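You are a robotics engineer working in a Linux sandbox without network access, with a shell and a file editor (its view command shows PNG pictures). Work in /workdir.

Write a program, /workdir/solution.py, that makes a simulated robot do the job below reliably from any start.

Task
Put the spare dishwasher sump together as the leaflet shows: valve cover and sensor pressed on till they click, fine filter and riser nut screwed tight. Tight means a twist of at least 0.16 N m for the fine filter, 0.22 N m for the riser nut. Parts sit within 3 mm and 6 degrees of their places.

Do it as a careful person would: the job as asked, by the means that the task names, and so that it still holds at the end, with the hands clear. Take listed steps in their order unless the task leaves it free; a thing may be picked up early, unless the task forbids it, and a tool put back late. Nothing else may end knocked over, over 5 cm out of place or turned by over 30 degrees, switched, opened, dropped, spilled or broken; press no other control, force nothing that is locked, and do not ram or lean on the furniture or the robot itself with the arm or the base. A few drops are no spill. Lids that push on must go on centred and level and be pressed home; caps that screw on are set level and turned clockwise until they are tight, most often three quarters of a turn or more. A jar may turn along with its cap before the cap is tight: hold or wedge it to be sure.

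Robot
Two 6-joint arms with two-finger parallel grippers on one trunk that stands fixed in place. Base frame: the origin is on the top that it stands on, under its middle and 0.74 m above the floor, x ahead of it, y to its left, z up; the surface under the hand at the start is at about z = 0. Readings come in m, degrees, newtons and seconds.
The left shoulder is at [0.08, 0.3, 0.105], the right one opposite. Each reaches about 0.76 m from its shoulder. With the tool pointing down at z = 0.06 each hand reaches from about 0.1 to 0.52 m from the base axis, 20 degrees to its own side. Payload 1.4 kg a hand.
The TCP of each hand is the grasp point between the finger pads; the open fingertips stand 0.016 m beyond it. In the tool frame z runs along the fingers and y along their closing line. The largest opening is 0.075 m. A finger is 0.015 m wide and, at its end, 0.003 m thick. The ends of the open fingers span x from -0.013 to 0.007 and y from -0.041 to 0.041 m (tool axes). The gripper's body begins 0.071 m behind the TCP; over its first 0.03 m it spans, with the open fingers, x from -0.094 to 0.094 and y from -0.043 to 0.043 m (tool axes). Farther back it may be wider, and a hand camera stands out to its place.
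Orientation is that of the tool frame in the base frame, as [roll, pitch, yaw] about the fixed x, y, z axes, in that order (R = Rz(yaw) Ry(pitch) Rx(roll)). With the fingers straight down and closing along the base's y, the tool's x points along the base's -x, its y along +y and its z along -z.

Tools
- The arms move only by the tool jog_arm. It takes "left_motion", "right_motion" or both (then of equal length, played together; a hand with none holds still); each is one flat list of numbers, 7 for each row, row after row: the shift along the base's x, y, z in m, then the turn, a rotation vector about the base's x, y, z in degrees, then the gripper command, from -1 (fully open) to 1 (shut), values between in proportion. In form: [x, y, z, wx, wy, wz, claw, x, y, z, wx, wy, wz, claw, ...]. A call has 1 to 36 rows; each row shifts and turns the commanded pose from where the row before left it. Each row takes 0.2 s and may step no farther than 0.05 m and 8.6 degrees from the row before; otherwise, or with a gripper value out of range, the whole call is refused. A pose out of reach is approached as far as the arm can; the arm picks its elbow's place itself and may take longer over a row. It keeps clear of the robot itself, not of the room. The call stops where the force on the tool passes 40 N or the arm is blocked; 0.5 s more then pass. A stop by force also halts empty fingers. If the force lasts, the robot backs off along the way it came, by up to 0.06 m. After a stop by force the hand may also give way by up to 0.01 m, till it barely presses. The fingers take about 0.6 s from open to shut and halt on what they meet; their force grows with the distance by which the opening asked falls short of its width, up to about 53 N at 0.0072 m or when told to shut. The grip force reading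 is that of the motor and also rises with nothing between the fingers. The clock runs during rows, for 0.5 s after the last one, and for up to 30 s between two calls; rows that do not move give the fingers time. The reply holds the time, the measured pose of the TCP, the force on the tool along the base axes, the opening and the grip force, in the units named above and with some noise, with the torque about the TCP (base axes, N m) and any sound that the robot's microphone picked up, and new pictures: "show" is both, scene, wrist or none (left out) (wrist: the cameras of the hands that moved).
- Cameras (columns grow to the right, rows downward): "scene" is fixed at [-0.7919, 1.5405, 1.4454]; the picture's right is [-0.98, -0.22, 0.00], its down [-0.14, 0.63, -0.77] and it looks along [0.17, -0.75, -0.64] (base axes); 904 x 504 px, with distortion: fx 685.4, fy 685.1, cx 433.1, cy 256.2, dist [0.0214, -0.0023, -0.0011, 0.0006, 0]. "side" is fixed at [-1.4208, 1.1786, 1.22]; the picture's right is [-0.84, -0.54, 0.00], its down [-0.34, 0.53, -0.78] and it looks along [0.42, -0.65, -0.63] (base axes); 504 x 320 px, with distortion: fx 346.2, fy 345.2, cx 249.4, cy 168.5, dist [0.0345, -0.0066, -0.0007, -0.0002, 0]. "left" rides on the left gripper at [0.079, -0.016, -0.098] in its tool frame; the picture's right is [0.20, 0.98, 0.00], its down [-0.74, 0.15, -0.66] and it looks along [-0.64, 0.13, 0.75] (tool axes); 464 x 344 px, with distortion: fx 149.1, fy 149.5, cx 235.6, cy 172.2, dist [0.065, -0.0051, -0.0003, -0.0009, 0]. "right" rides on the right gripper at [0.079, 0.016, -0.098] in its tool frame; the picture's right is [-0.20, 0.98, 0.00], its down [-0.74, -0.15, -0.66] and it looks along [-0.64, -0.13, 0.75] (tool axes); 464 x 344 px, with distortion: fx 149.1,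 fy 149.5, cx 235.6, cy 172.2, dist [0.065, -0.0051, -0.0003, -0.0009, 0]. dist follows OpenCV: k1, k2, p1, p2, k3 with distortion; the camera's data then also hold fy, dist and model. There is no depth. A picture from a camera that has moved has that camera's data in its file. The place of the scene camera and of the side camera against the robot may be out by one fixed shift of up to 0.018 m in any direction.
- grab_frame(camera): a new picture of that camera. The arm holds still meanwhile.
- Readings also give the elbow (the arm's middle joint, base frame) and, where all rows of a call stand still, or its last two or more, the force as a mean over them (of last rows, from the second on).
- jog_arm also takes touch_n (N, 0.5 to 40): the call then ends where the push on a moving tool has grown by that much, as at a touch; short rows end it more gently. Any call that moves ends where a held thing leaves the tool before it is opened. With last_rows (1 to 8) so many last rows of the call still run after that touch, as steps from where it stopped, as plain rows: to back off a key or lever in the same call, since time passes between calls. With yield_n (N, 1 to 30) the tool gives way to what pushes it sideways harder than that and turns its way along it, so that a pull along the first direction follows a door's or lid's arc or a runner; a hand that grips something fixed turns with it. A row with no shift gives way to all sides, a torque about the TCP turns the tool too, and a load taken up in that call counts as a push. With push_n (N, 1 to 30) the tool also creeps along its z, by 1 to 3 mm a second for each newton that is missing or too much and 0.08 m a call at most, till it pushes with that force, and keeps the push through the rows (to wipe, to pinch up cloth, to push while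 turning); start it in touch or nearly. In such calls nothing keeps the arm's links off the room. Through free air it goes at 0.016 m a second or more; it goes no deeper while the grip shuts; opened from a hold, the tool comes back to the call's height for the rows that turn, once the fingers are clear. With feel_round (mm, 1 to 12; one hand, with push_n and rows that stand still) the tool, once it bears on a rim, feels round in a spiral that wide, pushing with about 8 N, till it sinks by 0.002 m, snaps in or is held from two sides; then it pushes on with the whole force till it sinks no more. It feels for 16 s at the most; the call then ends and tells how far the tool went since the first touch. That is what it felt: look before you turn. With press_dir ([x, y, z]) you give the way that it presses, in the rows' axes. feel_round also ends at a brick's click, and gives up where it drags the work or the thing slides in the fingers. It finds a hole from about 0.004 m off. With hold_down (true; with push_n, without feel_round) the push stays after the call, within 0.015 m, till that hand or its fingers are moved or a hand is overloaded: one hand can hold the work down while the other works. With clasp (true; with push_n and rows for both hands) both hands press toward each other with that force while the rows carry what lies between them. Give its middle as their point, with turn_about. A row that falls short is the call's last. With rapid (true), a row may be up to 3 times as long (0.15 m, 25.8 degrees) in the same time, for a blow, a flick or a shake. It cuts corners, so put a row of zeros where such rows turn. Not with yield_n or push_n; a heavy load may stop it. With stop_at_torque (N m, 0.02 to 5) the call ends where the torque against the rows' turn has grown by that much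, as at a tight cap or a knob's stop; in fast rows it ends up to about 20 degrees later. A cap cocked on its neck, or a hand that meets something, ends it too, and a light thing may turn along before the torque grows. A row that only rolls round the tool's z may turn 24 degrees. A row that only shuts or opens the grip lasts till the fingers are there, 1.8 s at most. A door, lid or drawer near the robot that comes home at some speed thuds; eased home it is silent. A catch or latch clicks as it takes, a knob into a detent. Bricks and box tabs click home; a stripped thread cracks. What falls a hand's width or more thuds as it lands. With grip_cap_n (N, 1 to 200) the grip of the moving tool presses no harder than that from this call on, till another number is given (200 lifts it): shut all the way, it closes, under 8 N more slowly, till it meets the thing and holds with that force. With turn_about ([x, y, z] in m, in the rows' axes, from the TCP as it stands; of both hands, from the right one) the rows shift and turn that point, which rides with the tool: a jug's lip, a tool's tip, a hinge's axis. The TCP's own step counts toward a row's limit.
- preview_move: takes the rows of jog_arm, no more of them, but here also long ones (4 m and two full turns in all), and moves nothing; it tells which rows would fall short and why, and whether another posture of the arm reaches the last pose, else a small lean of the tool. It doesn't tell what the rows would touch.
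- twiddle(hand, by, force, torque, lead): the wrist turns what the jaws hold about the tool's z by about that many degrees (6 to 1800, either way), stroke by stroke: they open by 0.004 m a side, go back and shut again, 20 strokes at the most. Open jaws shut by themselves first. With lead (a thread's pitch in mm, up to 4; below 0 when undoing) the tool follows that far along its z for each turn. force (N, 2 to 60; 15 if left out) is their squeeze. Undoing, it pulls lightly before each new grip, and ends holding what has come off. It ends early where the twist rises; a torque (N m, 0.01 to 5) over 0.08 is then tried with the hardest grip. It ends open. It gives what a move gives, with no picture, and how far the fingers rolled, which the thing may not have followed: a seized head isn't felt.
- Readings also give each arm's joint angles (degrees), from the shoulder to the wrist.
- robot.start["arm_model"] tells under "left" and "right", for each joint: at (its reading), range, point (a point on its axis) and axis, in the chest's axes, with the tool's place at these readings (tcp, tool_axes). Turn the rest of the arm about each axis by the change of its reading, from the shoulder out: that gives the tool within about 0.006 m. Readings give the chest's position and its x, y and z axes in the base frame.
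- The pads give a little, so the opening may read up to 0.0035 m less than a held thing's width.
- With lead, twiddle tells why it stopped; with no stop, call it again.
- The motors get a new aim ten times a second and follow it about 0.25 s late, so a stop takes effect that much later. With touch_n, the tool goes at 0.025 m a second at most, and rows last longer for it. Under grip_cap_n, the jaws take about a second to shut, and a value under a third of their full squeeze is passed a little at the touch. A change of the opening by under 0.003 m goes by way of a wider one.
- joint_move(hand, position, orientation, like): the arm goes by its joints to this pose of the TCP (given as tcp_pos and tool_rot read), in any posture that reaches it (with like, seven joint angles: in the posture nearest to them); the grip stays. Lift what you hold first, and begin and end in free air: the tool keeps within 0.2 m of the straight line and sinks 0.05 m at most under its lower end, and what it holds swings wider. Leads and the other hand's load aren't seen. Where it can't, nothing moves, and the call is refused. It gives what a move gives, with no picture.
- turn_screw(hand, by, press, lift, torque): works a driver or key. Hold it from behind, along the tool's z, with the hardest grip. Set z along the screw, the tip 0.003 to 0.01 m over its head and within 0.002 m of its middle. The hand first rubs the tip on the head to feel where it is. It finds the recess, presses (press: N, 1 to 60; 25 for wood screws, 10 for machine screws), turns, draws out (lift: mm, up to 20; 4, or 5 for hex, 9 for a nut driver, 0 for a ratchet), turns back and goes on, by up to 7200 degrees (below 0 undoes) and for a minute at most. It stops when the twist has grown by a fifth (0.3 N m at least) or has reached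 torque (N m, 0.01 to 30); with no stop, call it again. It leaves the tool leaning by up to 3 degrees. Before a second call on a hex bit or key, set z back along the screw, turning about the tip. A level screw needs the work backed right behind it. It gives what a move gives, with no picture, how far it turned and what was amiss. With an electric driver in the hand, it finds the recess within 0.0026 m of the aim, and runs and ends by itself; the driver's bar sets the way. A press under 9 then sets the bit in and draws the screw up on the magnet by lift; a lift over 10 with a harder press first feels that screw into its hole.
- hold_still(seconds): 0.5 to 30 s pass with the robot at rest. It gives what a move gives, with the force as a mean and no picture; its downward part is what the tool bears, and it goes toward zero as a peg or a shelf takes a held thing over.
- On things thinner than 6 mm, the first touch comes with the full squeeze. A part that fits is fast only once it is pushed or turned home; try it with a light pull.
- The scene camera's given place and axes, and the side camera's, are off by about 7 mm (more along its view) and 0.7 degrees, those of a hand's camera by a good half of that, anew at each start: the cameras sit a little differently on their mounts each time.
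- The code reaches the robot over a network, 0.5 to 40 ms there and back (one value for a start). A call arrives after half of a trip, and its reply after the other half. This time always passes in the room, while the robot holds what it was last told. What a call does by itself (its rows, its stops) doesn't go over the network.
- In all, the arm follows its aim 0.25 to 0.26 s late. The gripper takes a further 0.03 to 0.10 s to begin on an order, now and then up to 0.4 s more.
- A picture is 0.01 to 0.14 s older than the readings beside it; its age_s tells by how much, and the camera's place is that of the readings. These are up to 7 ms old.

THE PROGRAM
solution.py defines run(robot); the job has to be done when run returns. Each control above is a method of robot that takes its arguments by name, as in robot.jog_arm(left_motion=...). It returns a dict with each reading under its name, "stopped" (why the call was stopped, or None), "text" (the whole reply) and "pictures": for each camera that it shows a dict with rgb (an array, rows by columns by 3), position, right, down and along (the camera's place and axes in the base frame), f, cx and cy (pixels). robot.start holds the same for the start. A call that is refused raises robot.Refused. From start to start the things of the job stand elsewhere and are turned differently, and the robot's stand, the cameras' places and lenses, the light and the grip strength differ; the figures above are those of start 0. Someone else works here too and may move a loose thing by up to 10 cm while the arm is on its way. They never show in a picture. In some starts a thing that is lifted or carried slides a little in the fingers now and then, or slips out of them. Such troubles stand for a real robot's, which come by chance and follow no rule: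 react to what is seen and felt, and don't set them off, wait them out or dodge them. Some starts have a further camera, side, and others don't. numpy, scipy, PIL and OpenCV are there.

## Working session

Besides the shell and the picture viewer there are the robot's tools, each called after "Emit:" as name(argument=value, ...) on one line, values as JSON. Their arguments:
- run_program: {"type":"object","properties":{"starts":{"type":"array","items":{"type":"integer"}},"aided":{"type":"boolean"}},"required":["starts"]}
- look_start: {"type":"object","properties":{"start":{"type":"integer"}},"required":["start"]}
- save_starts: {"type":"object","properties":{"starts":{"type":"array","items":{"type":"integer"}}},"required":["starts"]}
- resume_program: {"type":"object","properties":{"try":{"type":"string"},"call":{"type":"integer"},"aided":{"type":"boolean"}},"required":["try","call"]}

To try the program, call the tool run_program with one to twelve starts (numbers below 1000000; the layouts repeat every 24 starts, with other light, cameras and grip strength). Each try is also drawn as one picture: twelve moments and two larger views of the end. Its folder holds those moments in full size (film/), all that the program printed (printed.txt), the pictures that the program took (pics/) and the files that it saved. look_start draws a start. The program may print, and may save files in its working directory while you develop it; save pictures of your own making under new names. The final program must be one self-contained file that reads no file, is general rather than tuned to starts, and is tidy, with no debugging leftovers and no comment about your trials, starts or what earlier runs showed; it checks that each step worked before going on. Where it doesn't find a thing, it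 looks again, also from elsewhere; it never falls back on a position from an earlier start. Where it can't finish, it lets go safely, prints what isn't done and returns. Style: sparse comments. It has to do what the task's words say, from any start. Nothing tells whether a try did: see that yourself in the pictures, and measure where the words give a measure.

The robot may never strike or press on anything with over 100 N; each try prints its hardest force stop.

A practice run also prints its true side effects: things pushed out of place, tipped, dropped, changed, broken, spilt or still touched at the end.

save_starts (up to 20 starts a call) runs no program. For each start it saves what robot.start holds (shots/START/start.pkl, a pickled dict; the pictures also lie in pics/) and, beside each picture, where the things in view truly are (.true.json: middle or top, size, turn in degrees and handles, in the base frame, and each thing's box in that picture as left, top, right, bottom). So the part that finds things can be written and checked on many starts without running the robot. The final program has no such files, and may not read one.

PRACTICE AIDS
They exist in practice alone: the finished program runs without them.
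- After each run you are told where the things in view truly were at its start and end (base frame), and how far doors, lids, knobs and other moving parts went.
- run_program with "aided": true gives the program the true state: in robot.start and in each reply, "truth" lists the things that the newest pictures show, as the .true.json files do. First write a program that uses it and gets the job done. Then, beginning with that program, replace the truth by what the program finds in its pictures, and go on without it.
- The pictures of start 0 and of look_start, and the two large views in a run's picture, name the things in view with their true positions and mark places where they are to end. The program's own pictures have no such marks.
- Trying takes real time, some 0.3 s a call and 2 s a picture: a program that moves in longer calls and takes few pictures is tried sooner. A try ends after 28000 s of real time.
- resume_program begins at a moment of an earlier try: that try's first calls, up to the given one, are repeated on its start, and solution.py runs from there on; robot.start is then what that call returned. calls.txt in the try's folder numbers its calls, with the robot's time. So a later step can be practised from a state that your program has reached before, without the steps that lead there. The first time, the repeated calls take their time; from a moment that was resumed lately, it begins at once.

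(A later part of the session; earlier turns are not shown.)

View /workdir/v/a.png

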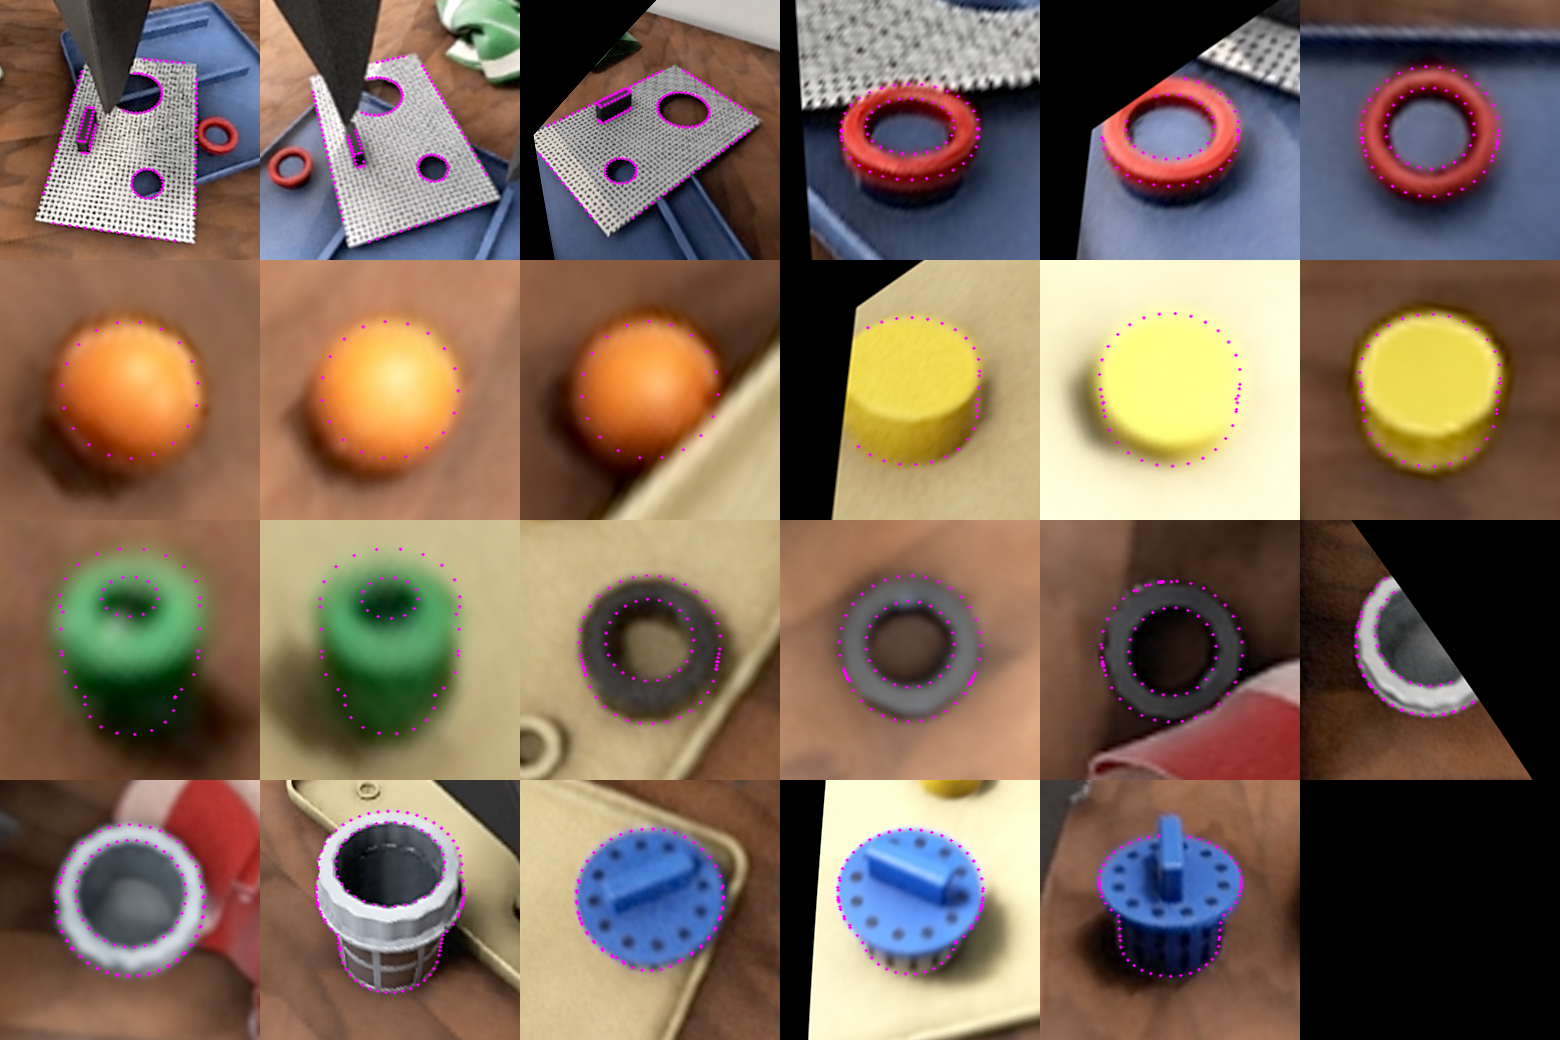

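```bash
cd /workdir && ls && wc -l src/*.py
```

```text
build.py
dev.py
exp1.py
exp2.py
exp_common.py
explore_base.py
fake.py
fitarm.py
fitarm2.py
geo0.py
geo1.py
geo2.py
geo3.py
geo4.py
grip.pkl
grip0.py
grip1.py
kin0.py
lib.py
mont.py
off.py
outline_check.py
pics
run_sfm.py
runs
sfm.py
shots
solution.py
src
start0
tab0.py
v
view_crop.py
  102 src/00_base.py
  116 src/10_linkage.py
  129 src/15_shapes.py
   87 src/20_view.py
   91 src/30_calibrate.py
   86 src/35_fit.py
  159 src/40_robot.py
  770 total
```

```bash
cd /workdir && cat src/00_base.py src/10_linkage.py
```

```text
"""Assembles the spare dishwasher sump with two arms and their hand cameras."""
from copy import copy
from functools import cached_property, reduce
from itertools import product

import cv2
import numpy as np
from numpy.linalg import inv, norm
from scipy.sparse import csr_matrix
from scipy.spatial.transform import Rotation

UP = np.array([0.0, 0.0, 1.0])
DOWN = np.diag([-1.0, 1.0, -1.0])
BENCH = (-0.04, -0.72), (0.58, 0.72)
SPHERE = np.array([p / norm(p) for p in product((-1, 0, 1), repeat=3) if any(p)])
rad, deg = np.radians, np.degrees


class Trouble(Exception):
    pass


def rot(v):
    return cv2.Rodrigues(np.array(v, float))[0]


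def rotvec(R):
    return Rotation.from_matrix(R.reshape(-1, 3, 3)).as_rotvec().reshape(R.shape[:-1])


def mended(R):
    return Rotation.from_matrix(R).as_matrix()


def frame(p=(0, 0, 0), R=None):
    T = np.eye(4)
    T[:3, 3] = p
    if R is not None:
        T[:3, :3] = R
    return T


def twist(x):
    return frame(x[:3], rot(x[3:]))


def flat(p, yaw=0.0):
    return frame(p, rot(UP * yaw))


def nudged(T, x):
    """T shifted by x[:3] and turned about its own origin by x[3:], both in the outer axes."""
    return frame(T[:3, 3] + x[:3], rot(x[3:]) @ T[:3, :3])


def offset(A, B):
    turn = rotvec(B[..., :3, :3] @ A[..., :3, :3].swapaxes(-1, -2))
    return np.concatenate([B[..., :3, 3] - A[..., :3, 3], turn], -1)


def carry(T, P):
    P = np.asarray(P)
    return P @ T[..., :3, :3].swapaxes(-1, -2) + (T[..., None, :3, 3] if P.ndim > 1 else T[..., :3, 3])


def hand_pose(p, yaw=0.0, pitch=0.0, roll=0.0):
    """Fingers down, the camera looking along yaw; pitch swings the fingers the way it looks."""
    return frame(p, rot(UP * yaw) @ rot([0, -pitch, 0]) @ rot([roll, 0, 0]) @ DOWN)


def heading(T):
    return np.arctan2(T[1, 0], T[0, 0])


def hand_yaw(T):
    return np.arctan2(-T[..., 0, 1], T[..., 1, 1])


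def wrap(a, period=2 * np.pi):
    return (a + period / 2) % period - period / 2


def unit(v):
    return v / np.maximum(norm(v, axis=-1, keepdims=True), 1e-12)


def cross(a, b):
    return a[..., [1, 2, 0]] * b[..., [2, 0, 1]] - a[..., [2, 0, 1]] * b[..., [1, 2, 0]]


def skew(v):
    return cross(np.eye(3), v[..., None, :])


def blur(image, sigma):
    return cv2.GaussianBlur(image, (0, 0), sigma)


def sample(image, uv, how=cv2.INTER_LINEAR, border=cv2.BORDER_REPLICATE):
    uv = np.asarray(uv, np.float32)
    out = cv2.remap(image, uv.reshape(-1, uv.shape[-2], 2), None, how, borderMode=border)
    return out.reshape(uv.shape[:-1] + image.shape[2:])
class Linkage:
    """An arm's kinematics, and the errors that lie between its readings and its true pose."""

    JOINTS = [0, 1, 3, 4, 5, 6]
    # joint offsets, pose of the foot, sag of three joints, seat of the camera
    SPREAD = np.repeat([0.006, 0.06, 0.015, 0.015, 0.005, 0.005, 0.005, 0.006], [1, 5, 3, 2, 1, 3, 3, 3])

    def __init__(self, start, side):
        model, chest = start["arm_model"][side], np.array(start["chest position"])
        axes, points, zero, limits = (np.array(model[key], float)[self.JOINTS]
                                      for key in ("axis", "point", "at", "range"))
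        self.side, self.sign = side, 1 if side == "left" else -1
        self.axes, self.points = unit(axes), points + chest
        self.zero, self.limits = rad(zero), rad(limits)
        self.tool = frame(model["tcp"] + chest, mended(np.transpose(model["tool_axes"])))
        self.foot = self.points[0] * [1, 1, 0]
        self.screws = np.zeros((6, 4, 4))
        self.screws[:, :3, :3] = skew(self.axes)
        self.screws[:, :3, 3] = cross(self.points, self.axes)
        self.seat = inv(self.reading(start)) @ camera_pose(start["pictures"][side])
        self.errors = np.zeros(len(self.SPREAD))

    def reading(self, reply):
        turn = Rotation.from_euler("xyz", reply[self.side + "_tool_rot"], degrees=True)
        return frame(reply[self.side + "_tcp_pos"], turn.as_matrix())

    def angles(self, reply):
        near = rad(np.array(reply[self.side + "_joint angles"])[self.JOINTS])
        return self.solve(self.reading(reply), near, self.chain)[0]

    @property
    def mount(self):
        return nudged(self.seat, self.errors[15:])

    def chain(self, q, T=np.eye(4)):
        """The tool's pose as it is read, and a point and the axis of each joint."""
        T = np.broadcast_to(T, q.shape[:-1] + (4, 4))
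        points, axes = [], []
        for j, S in enumerate(self.screws):
            points.append(T[..., :3, :3] @ self.points[j] + T[..., :3, 3])
            axes.append(T[..., :3, :3] @ self.axes[j])
            a = (q[..., j] - self.zero[j])[..., None, None]
            T = T @ (np.eye(4) + np.sin(a) * S + (1 - np.cos(a)) * (S @ S))
        return T @ self.tool, np.stack(points, -2), np.stack(axes, -2)

    def weight(self, q):
        """The torque that the arm's weight puts on the shoulder, elbow and wrist."""
        T, points, axes = self.chain(q)
        middles = np.concatenate([(points[..., 1:4, :] + points[..., 2:5, :]) / 2,
                                  points[..., 5:, :] + 0.03 * T[..., None, :3, 2]], -2)
        pulls = np.outer([-13.7, -9.8, -4.4, -10.8], UP)
        return np.stack([(cross(middles[..., j:, :] - points[..., j + 1, None, :], pulls[j:])
                          * axes[..., j + 1, None, :]).sum((-1, -2)) for j in range(3)], -1)

    def true_chain(self, q):
        bent = q + self.errors[:6]
        bent[..., 1:4] += self.errors[12:15] * self.weight(q)
        return self.chain(bent, frame(self.foot) @ twist(self.errors[6:12]) @ frame(-self.foot))

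    def true(self, q):
        return self.true_chain(q)[0]

    def solve(self, goal, near=None, chain=None):
        """The joint readings at which the tool truly has these poses, and whether there are any."""
        if near is None:
            wrist = goal[..., :3, :] @ [-0.044, 0, -0.165, 1] - self.foot
            bearing = np.arctan2(wrist[..., 1], wrist[..., 0])
            near = np.tile(rad([0.0, 20, 80, 70, 90, 0]), bearing.shape + (1,))
            near[..., 0] = bearing * np.sign(self.axes[0, 2])
            near[..., 5] = wrap(hand_yaw(goal) - bearing) * np.sign(self.axes[5, 2])
        q = np.broadcast_to(near, goal.shape[:-2] + (6,)).copy()
        for _ in range(16):
            T, points, axes = (chain or self.true_chain)(q)
            miss = offset(T, goal) * [1, 1, 1, 0.2, 0.2, 0.2]
            if np.abs(miss).max() < 1e-6:
                break
            J = np.concatenate([cross(axes, T[..., None, :3, 3] - points), 0.2 * axes], -1)
            step = np.linalg.solve(J @ J.swapaxes(-1, -2) + 1e-5 * np.eye(6), J @ miss[..., None])[..., 0]
            q += step / np.maximum(1, np.abs(step).max(-1, keepdims=True) / 0.4)
        return q, norm(miss, axis=-1) < 1e-4

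    def reach(self, goal, near=None):
        """Like solve, but the tool leans outward as far as the wrist's limit asks."""
        goal = goal.copy()
        for _ in range(8):
            near, found = self.solve(goal, near)
            excess = np.clip(near[..., 3:4] - self.limits[3, 1] + rad(3), 0, 0.4)
            if excess.max() < 0.005:
                break
            lean = Rotation.from_rotvec(-0.6 * excess * self.chain(near)[2][..., 3, :])
            goal[..., :3, :3] = lean.as_matrix() @ goal[..., :3, :3]
        return near, found & (self.slack(near) > rad(1.5))

    def slack(self, q):
        return np.minimum(q - self.limits[:, 0], self.limits[:, 1] - q).min(-1)

    def sensitivity(self, q):
        """How the camera's pose changes with each of the errors."""
        T, points, axes = self.true_chain(q)
        eye, zero, R = carry(T, self.mount[:3, 3]), np.zeros((3, 3)), T[:3, :3]
        joints = np.c_[cross(axes, eye - points), axes].T
        foot = np.block([[np.eye(3), -skew(eye - self.foot)], [zero, np.eye(3)]])
        return np.c_[joints, foot, joints[:, 1:4] * self.weight(q), np.block([[R, zero], [zero, R]])]

    def body(self, q, width, load=None):
        """Balls that cover the links, the hand and what it holds: their middles and radii."""
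        T, points, axes = self.true_chain(q)
        shares = np.linspace(0, 1, 5)[:, None]
        links = [points[..., j, None, :] * (1 - shares) + points[..., j + 1, None, :] * shares for j in (1, 2)]
        links.append(points[..., 4:5, :] + 0.025 * axes[..., 4:5, :])
        hand = [(x, y, -0.08, 0.022) for x in (-0.08, -0.044, -0.008) for y in (-0.04, 0, 0.04)]
        hand += [(-0.044, 0, z, 0.038) for z in (-0.115, -0.15, -0.19)]
        hand += [(*self.seat[:3, 3] + [0.005, 0, -0.006], 0.032), (0.03, 0, -0.117, 0.018)]
        hand += [(*p, 0) for cut in FINGER for way in (-1, 1) for p in finger_cut(cut, width, way, 3 + (cut[0] < -0.01))]
        hand = np.array(hand if load is None else hand + list(load))
        return np.concatenate(links + [carry(T, hand[:, :3])], -2), np.r_[[0.048] * 11, hand[:, 3]]
```

```bash
cd /workdir && cat src/15_shapes.py src/20_view.py src/30_calibrate.py
```

```text
class Solid:
    """A box, or an upright drum, between these bounds (mm) of a frame."""

    def __init__(self, xs, ys, zs, drum=False, pose=np.eye(4)):
        bounds = np.array([xs, ys, zs], float) / 1000
        self.pose, self.half, self.drum = pose @ frame(bounds.mean(1)), np.ptp(bounds, axis=1) / 2, drum

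    def at(self, pose):
        moved = copy(self)
        moved.pose = pose @ self.pose
        return moved

    def gap(self, P):
        x, y, z = np.moveaxis(np.abs((P - self.pose[:3, 3]) @ self.pose[:3, :3]), -1, 0)
        x, y = (np.hypot(x, y) - self.half[0],) * 2 if self.drum else (x - self.half[0], y - self.half[1])
        z = z - self.half[2]
        outside = np.maximum(x, 0) ** 2 + np.maximum(z, 0) ** 2 + (0 if self.drum else np.maximum(y, 0) ** 2)
        return np.sqrt(outside) + np.minimum(np.maximum(np.maximum(x, y), z), 0)


def drum(radius, zs, x=0, y=0):
    return Solid((x - radius, x + radius), (y - radius, y + radius), zs, True)


def fence(outer, inner, zs):
    (a, b), (c, d) = outer, inner
    return [Solid(xs, ys, zs) for xs, ys in (((c, a), (-b, b)), ((-a, -c), (-b, b)),
                                             ((-a, a), (d, b)), ((-a, a), (-b, -d)))]


def gap(solids, P):
    return reduce(np.minimum, (solid.gap(P) for solid in solids), np.full(P.shape[:-1], 1.0))


# An edge is a row: point, direction, and the colour that grows to its left as seen (zeros for any change).
BRIGHT, ANY = np.full(3, 1 / 3), np.zeros(3)


def edges_along(corners, spacing, colour=BRIGHT):
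    rows = []
    for a, b in zip(np.array(corners[:-1], float), np.array(corners[1:], float)):
        for t in np.linspace(0.12, 0.88, int(norm(b - a) / spacing) + 2):
            rows.append(np.r_[(a + t * (b - a)) / 1000, unit(b - a), colour])
    return np.array(rows)


def circle(radius, z, colour, x=0, y=0):
    n = int(10 + 1.2 * radius)
    c, s = np.cos(np.arange(n) * 2 * np.pi / n), np.sin(np.arange(n) * 2 * np.pi / n)
    return np.c_[(radius * np.c_[c, s, 0 * c] + [x, y, z]) / 1000, -s, c, 0 * c, np.tile(colour, (n, 1))]


def oblong(a, b, z, colour, x=0, y=0, spacing=12):
    turn = [(1, -1), (1, 1), (-1, 1), (-1, -1), (1, -1)]
    return edges_along([(x + i * a, y + j * b, z) for i, j in turn], spacing, colour)


class Shape:
    """What a thing fills and which edges it shows, in its own frame."""

    def __init__(self, solids, lines=()):
        self.solids = solids
        self.lines = np.vstack([np.zeros((0, 9)), *lines])

    def outline(self, eye):
        return self.lines[:0]

    def edges(self, eye):
        rows = np.vstack([self.lines, self.outline(eye)])
        steps = np.geomspace(0.002, 0.07, 16)[:, None, None] * unit(eye - rows[:, :3])
        return rows[gap(self.solids, rows[:, :3] + steps).min(0, initial=1) > -0.0004]


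class Turned(Shape):
    """A stack of drums, each (radius, bottom, top) in mm."""

    def __init__(self, steps, colour, lines=(), extras=()):
        super().__init__([drum(r, zs) for r, *zs in steps] + list(extras), lines)
        self.steps, self.colour = np.array(steps, float), colour
        self.radius, self.height = self.steps[:, 0].max() / 1000, self.steps[-1, 2] / 1000
        self.rims = np.vstack([circle(r, z, colour) for r, *zs in steps for z in zs])

    def covers(self, eye, P):
        """Whether the lines of sight through these points meet the part."""
        way, met = P - eye, False
        for r, low, high in self.steps / 1000:
            ends = np.sort((np.array([[low], [high]]) - eye[2]) / (way[:, 2] + 1e-12), axis=0)
            nearest = np.clip(-way[:, :2] @ eye[:2] / (way[:, :2] ** 2).sum(1), *ends)
            met = met | (norm(eye[:2] + nearest[:, None] * way[:, :2], axis=1) < r)
        return met

    def outline(self, eye):
        rows = [self.rims]
        for (r, low, high), way in product(self.steps, (-1, 1)):
            a = np.arctan2(eye[1], eye[0]) + way * np.arccos(min(1, r / 1000 / norm(eye[:2])))
            rows.append(edges_along([(r * np.cos(a), r * np.sin(a), z) for z in (low, high)], 5, self.colour))
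        rows = np.vstack(rows)
        aside = 0.0004 * unit(cross(eye - rows[:, :3], rows[:, 3:6]))
        side = self.covers(eye, rows[:, :3] + aside) * 1 - self.covers(eye, rows[:, :3] - aside)
        rows[:, 3:6] *= side[:, None]
        return rows[side != 0]


class Ball(Turned):
    def edges(self, eye):
        middle = UP * self.radius
        R = Rotation.align_vectors([unit(eye - middle)], [UP])[0].as_matrix()
        rows = circle(1000 * self.radius, 0, self.colour)
        return np.c_[middle + rows[:, :3] @ R.T, rows[:, 3:6] @ R.T, rows[:, 6:]]


WELL, RISER, SEAT, SOCKET = (0, 42), (20, -48), (-28, -12), (-30, -58)
SUMP = Shape(
    [Solid((-62, 62), (-92, 92), (0, 39.5)), *fence((62, 92), (54, 82), (0, 61.5)),
     *fence((62, 92), (58, 88), (0, 65.7)), Solid((62, 120), (-55, 65), (0, 56)), Solid((-88, -62), (-64, -36), (0, 36)),
     drum(10, (0, 81), *RISER), drum(17, (0, 52.3), *RISER), drum(11, (0, 49.3), *SEAT), drum(8.4, (0, 47.3), *SOCKET)],
    [circle(26.8, 39.7, -BRIGHT, *WELL), circle(8.9, 49.3, -BRIGHT, *SEAT), circle(11, 49.3, BRIGHT, *SEAT),
     circle(5.45, 47.3, -BRIGHT, *SOCKET), circle(8.4, 47.3, BRIGHT, *SOCKET), circle(7.3, 81.2, -BRIGHT, *RISER),
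     oblong(62, 92, 65.8, BRIGHT), oblong(58.2, 88.1, 65.8, -BRIGHT), oblong(54, 82.1, 61.6, -BRIGHT)])


# A finger's cuts from the tip up (mm): place along the tool, its back edge, its thickness.
FINGER = np.array([(16, -6, 2.5), (8, -11, 4), (0, -17, 5.5), (-13, -29, 8), (-25, -38, 13), (-38, -48, 19),
                   (-50, -66, 25), (-58, -90, 26), (-72, -90, 26)]) / 1000


def finger_cut(cut, width, way, count=2):
    z, back, thick = cut
    return [(x, way * (width / 2 + y), z) for x in np.linspace(back, 0.006, count) for y in (0, thick)]
def camera_pose(picture):
    return frame(picture["position"], mended(np.transpose([picture[k] for k in ("right", "down", "along")])))


class View:
    """A hand camera's picture, with the pose that it was truly taken from."""

    def __init__(self, arm, arms, reply):
        picture = reply["pictures"][arm.side]
        self.arm, self.q, self.width = arm, arm.angles(reply), reply[arm.side + "_grip_width"]
        self.others = [(other, other.angles(reply)) for other in arms if other is not arm]
        self.colours = np.asarray(picture["rgb"], np.float32)
        self.focus = np.array([picture["f"], picture.get("fy", picture["f"])])
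        self.centre = np.array([picture["cx"], picture["cy"]])
        self.dist = np.array(picture.get("dist", np.zeros(5)), float)
        self.slop = np.zeros(6)
        self.update()

    def update(self):
        self.pose = nudged(self.arm.true(self.q) @ self.arm.mount, self.slop)
        self.hand = self.pose @ inv(self.arm.mount)
        self.eye = self.pose[:3, 3]

    def local(self, P):
        return (P - self.eye) @ self.pose[:3, :3]

    def pixels(self, X):
        k1, k2, p1, p2, _ = self.dist
        x, y = (X[..., i] / np.maximum(X[..., 2], 1e-4) for i in (0, 1))
        r2 = np.minimum(x * x + y * y, 7)
        k = 1 + k1 * r2 + k2 * r2 * r2
        return np.stack([x * k + 2 * p1 * x * y + p2 * (r2 + 2 * x * x),
                         y * k + 2 * p2 * x * y + p1 * (r2 + 2 * y * y)], -1) * self.focus + self.centre

    def project(self, P):
        return self.pixels(self.local(np.asarray(P)))

    def shows(self, P, screens=()):
        """Which of these points neither the robot nor these solids hide."""
        uv = self.project(P)
        seen = sample(self.open, uv[None], cv2.INTER_NEAREST, cv2.BORDER_CONSTANT)[0] if len(P) else np.zeros(0)
        steps = np.geomspace(0.003, 0.09, 16)[:, None, None] * unit(self.eye - P)
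        return (seen > 0) & (self.local(P)[:, 2] > 0.02) & (gap(screens, P + steps).min(0) > 0)

    def pixel_size(self, P):
        """How much of a level surface one pixel covers at these points."""
        X = self.local(P)
        size = X[..., 2] * norm(X, axis=-1) / np.maximum(self.eye[2] - P[..., 2], 1e-3) / self.focus[0]
        return np.where(X[..., 2] > 0.02, size, np.inf)

    @cached_property
    def open(self):
        """The pixels that the robot itself leaves free."""
        free = np.zeros(self.colours.shape[:2], np.uint8)
        free[3:-3, 3:-3] = 1
        hulls = [finger_cut(a, self.width, way) + finger_cut(b, self.width, way)
                 for a, b in zip(FINGER, FINGER[1:]) for way in (-1, 1)]
        for hull in hulls + [list(product((-0.09, 0.008), (-0.06, 0.06), (-0.063, -0.14)))]:
            uv = np.clip(self.project(carry(self.hand, hull)), -500, 1000)
            cv2.fillConvexPoly(free, cv2.convexHull(uv.round().astype(np.int32)), 0)
        balls = [ball for arm, q in self.others for ball in zip(*arm.body(q, 0.075))]
        for middle, radius in balls + list(zip(*self.arm.body(self.q, self.width)))[:5]:
            uv = self.local(middle + max(radius, 0.008) * SPHERE)
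            uv = self.pixels(uv[uv[:, 2] > 0.01])
            if len(uv) > 2:
                cv2.fillConvexPoly(free, cv2.convexHull(np.clip(uv, -500, 1000).astype(np.int32)), 0)
        return cv2.erode(free, np.ones((3, 3), np.uint8))

    @cached_property
    def light(self):
        return np.log(self.colours.mean(-1) + 8)

    @cached_property
    def tints(self):
        logs = np.log(blur(self.colours, 1.0) + 4)
        return logs[..., 0] - logs[..., 1], logs[..., 1] - logs[..., 2]

    @cached_property
    def wood(self):
        a, b = self.tints
        brown = (a > 0.25) & (a < 0.95) & (b > 0.12) & (b < 0.9) & (a < 2.2 * b + 0.1) & (b < 1.35 * a)
        return cv2.erode((brown & (self.light > 3.3)).astype(np.uint8), np.ones((5, 5), np.uint8))


def lattice(low, high, step, z=0.0):
    xs, ys = np.arange(low[0], high[0], step), np.arange(low[1], high[1], step)
    return np.stack(np.broadcast_arrays(xs[:, None], ys[None, :], z), -1)
def grain(view, grid, step):
    """The bench top's wood grain as this view shows it from above, and where it shows."""
    uv = view.project(grid)
    seen = sample(view.wood, uv, cv2.INTER_NEAREST, cv2.BORDER_CONSTANT) & (view.pixel_size(grid) < 0.0045)
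    seen = seen.astype(np.float32)
    shade = sample(view.light, uv, cv2.INTER_CUBIC) * seen
    fine, coarse = (blur(shade, s / step) / (blur(seen, s / step) + 1e-4) for s in (0.0012, 0.005))
    return (fine - coarse) * seen, seen


def best_shift(patch, window):
    """Where the patch lies in the window, from its middle, and how firmly in each direction."""
    score = cv2.matchTemplate(window, patch, cv2.TM_CCOEFF_NORMED)
    at = np.array(np.unravel_index(score.argmax(), score.shape))
    if score.max() < 0.6 or at.min() == 0 or at.max() == len(score) - 1:
        return None
    n = score[at[0] - 1:at[0] + 2, at[1] - 1:at[1] + 2]
    mixed = (n[0, 2] + n[2, 0] - n[2, 2] - n[0, 0]) / 4
    curve = np.array([[2 * n[1, 1] - n[2, 1] - n[0, 1], mixed], [mixed, 2 * n[1, 1] - n[1, 2] - n[1, 0]]])
    firm, ways = np.linalg.eigh(curve)
    if firm[0] < 1e-4:
        return None
    rest = np.linalg.solve(curve, [n[2, 1] - n[0, 1], n[1, 2] - n[1, 0]]) / 2
    if np.abs(rest).max() > 1.2:
        return None
    return at - len(score) // 2 + rest, (ways * np.sqrt(firm / max(1 - n[1, 1], 0.05))).T


def match_grain(views, step, half, reach):
    grid = lattice(*BENCH, step)
    h, r = int(half / step), int(np.ceil(reach / step))
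    maps, whole = [], []
    for view in views:
        texture, seen = grain(view, grid, step)
        maps.append(np.pad(texture, h + r))
        whole.append(cv2.blur(seen, (2 * h + 1, 2 * h + 1))[::h, ::h] > 0.93)
    matches = []
    for i, view in enumerate(views):
        others = sorted(set(range(len(views))) - {i}, key=lambda j: -(whole[i] & whole[j]).sum())
        for j in others[:4] + others[4:30:3]:
            cells = np.argwhere(whole[i] & whole[j]) * h
            for a, b in cells[::len(cells) // 40 + 1]:
                found = best_shift(maps[i][a + r:a + r + 2 * h + 1, b + r:b + r + 2 * h + 1],
                                   maps[j][a:a + 2 * (h + r) + 1, b:b + 2 * (h + r) + 1])
                if found:
                    there = grid[a, b] + np.r_[found[0] * step, 0]
                    matches.append(((i, j), (view.local(grid[a, b]), views[j].local(there)), found[1] / step))
    if len(matches) < 100:
        raise Trouble("the bench top shows too little to calibrate the arms")
    return [np.array(column) for column in zip(*matches)]


def adjust(arms, views, pairs, rays, firmness):
    """Fits the arms' errors so that all views agree on where the grain lies."""
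    n, size = len(views), len(Linkage.SPREAD)
    spread = np.concatenate([Linkage.SPREAD] * len(arms) + [np.repeat([0.0004, 0.0012], 3)] * n)
    rows = np.broadcast_to(np.arange(2 * len(pairs)).reshape(-1, 1, 2, 1), (len(pairs), 2, 2, 6))
    columns = np.broadcast_to(pairs[..., None, None] * 6 + np.arange(6), rows.shape)
    heights = np.array([view.eye[2] for view in views])[pairs].mean(1)
    for tolerance in np.maximum(0.3, 18 * 0.5 ** np.arange(11)):
        poses = np.array([view.pose for view in views])[pairs]
        ways, eyes = np.einsum("nkij,nkj->nki", poses[..., :3, :3], rays), poses[..., :3, 3]
        sight = -ways * eyes[..., 2:] / ways[..., 2:]
        # measured against the cameras' height, or shrinking the world would fit best
        firm = firmness * (heights / eyes[..., 2].mean(1))[:, None, None]
        miss = np.einsum("nij,nj->ni", firm, -np.diff(eyes + sight, axis=1)[:, 0, :2])
        onto = firm[:, None] @ (np.eye(3)[:2] - (ways[..., :2] / ways[..., 2:])[..., None] * UP)
        J = np.concatenate([onto, -onto @ skew(sight)], -1) * np.array([1, -1])[:, None, None]
        J[..., 2] -= (miss / eyes[..., 2].sum(1, keepdims=True))[:, None]
        weight = 0.6 / np.sqrt(tolerance ** 2 + (miss ** 2).sum(1))
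        J = csr_matrix(((J * weight[:, None, None, None]).ravel(), (rows.ravel(), columns.ravel())),
                       (2 * len(pairs), 6 * n))
        effect = np.c_[np.zeros((6 * n, size * len(arms))), np.eye(6 * n)]
        for k, view in enumerate(views):
            first = size * arms.index(view.arm)
            effect[6 * k:6 * k + 6, first:first + size] = view.arm.sensitivity(view.q)
        state = np.concatenate([arm.errors for arm in arms] + [view.slop for view in views])
        state -= np.linalg.solve(effect.T @ (J.T @ J).toarray() @ effect + np.diag(spread ** -2),
                                 effect.T @ (J.T @ (miss * weight[:, None]).ravel()) + state / spread ** 2)
        for k, arm in enumerate(arms):
            arm.errors = state[size * k:size * (k + 1)]
        for view, slop in zip(views, state[size * len(arms):].reshape(n, 6)):
            view.slop = slop
            view.update()
    return np.median(norm(miss, axis=1))


def calibrate(arms, views, rough):
    for stage in ((0.002, 0.024, 0.04), (0.0015, 0.018, 0.008), (0.0012, 0.016, 0.004))[0 if rough else 1:]:
        miss = adjust(arms, views, *match_grain(views, *stage))
    return miss
```

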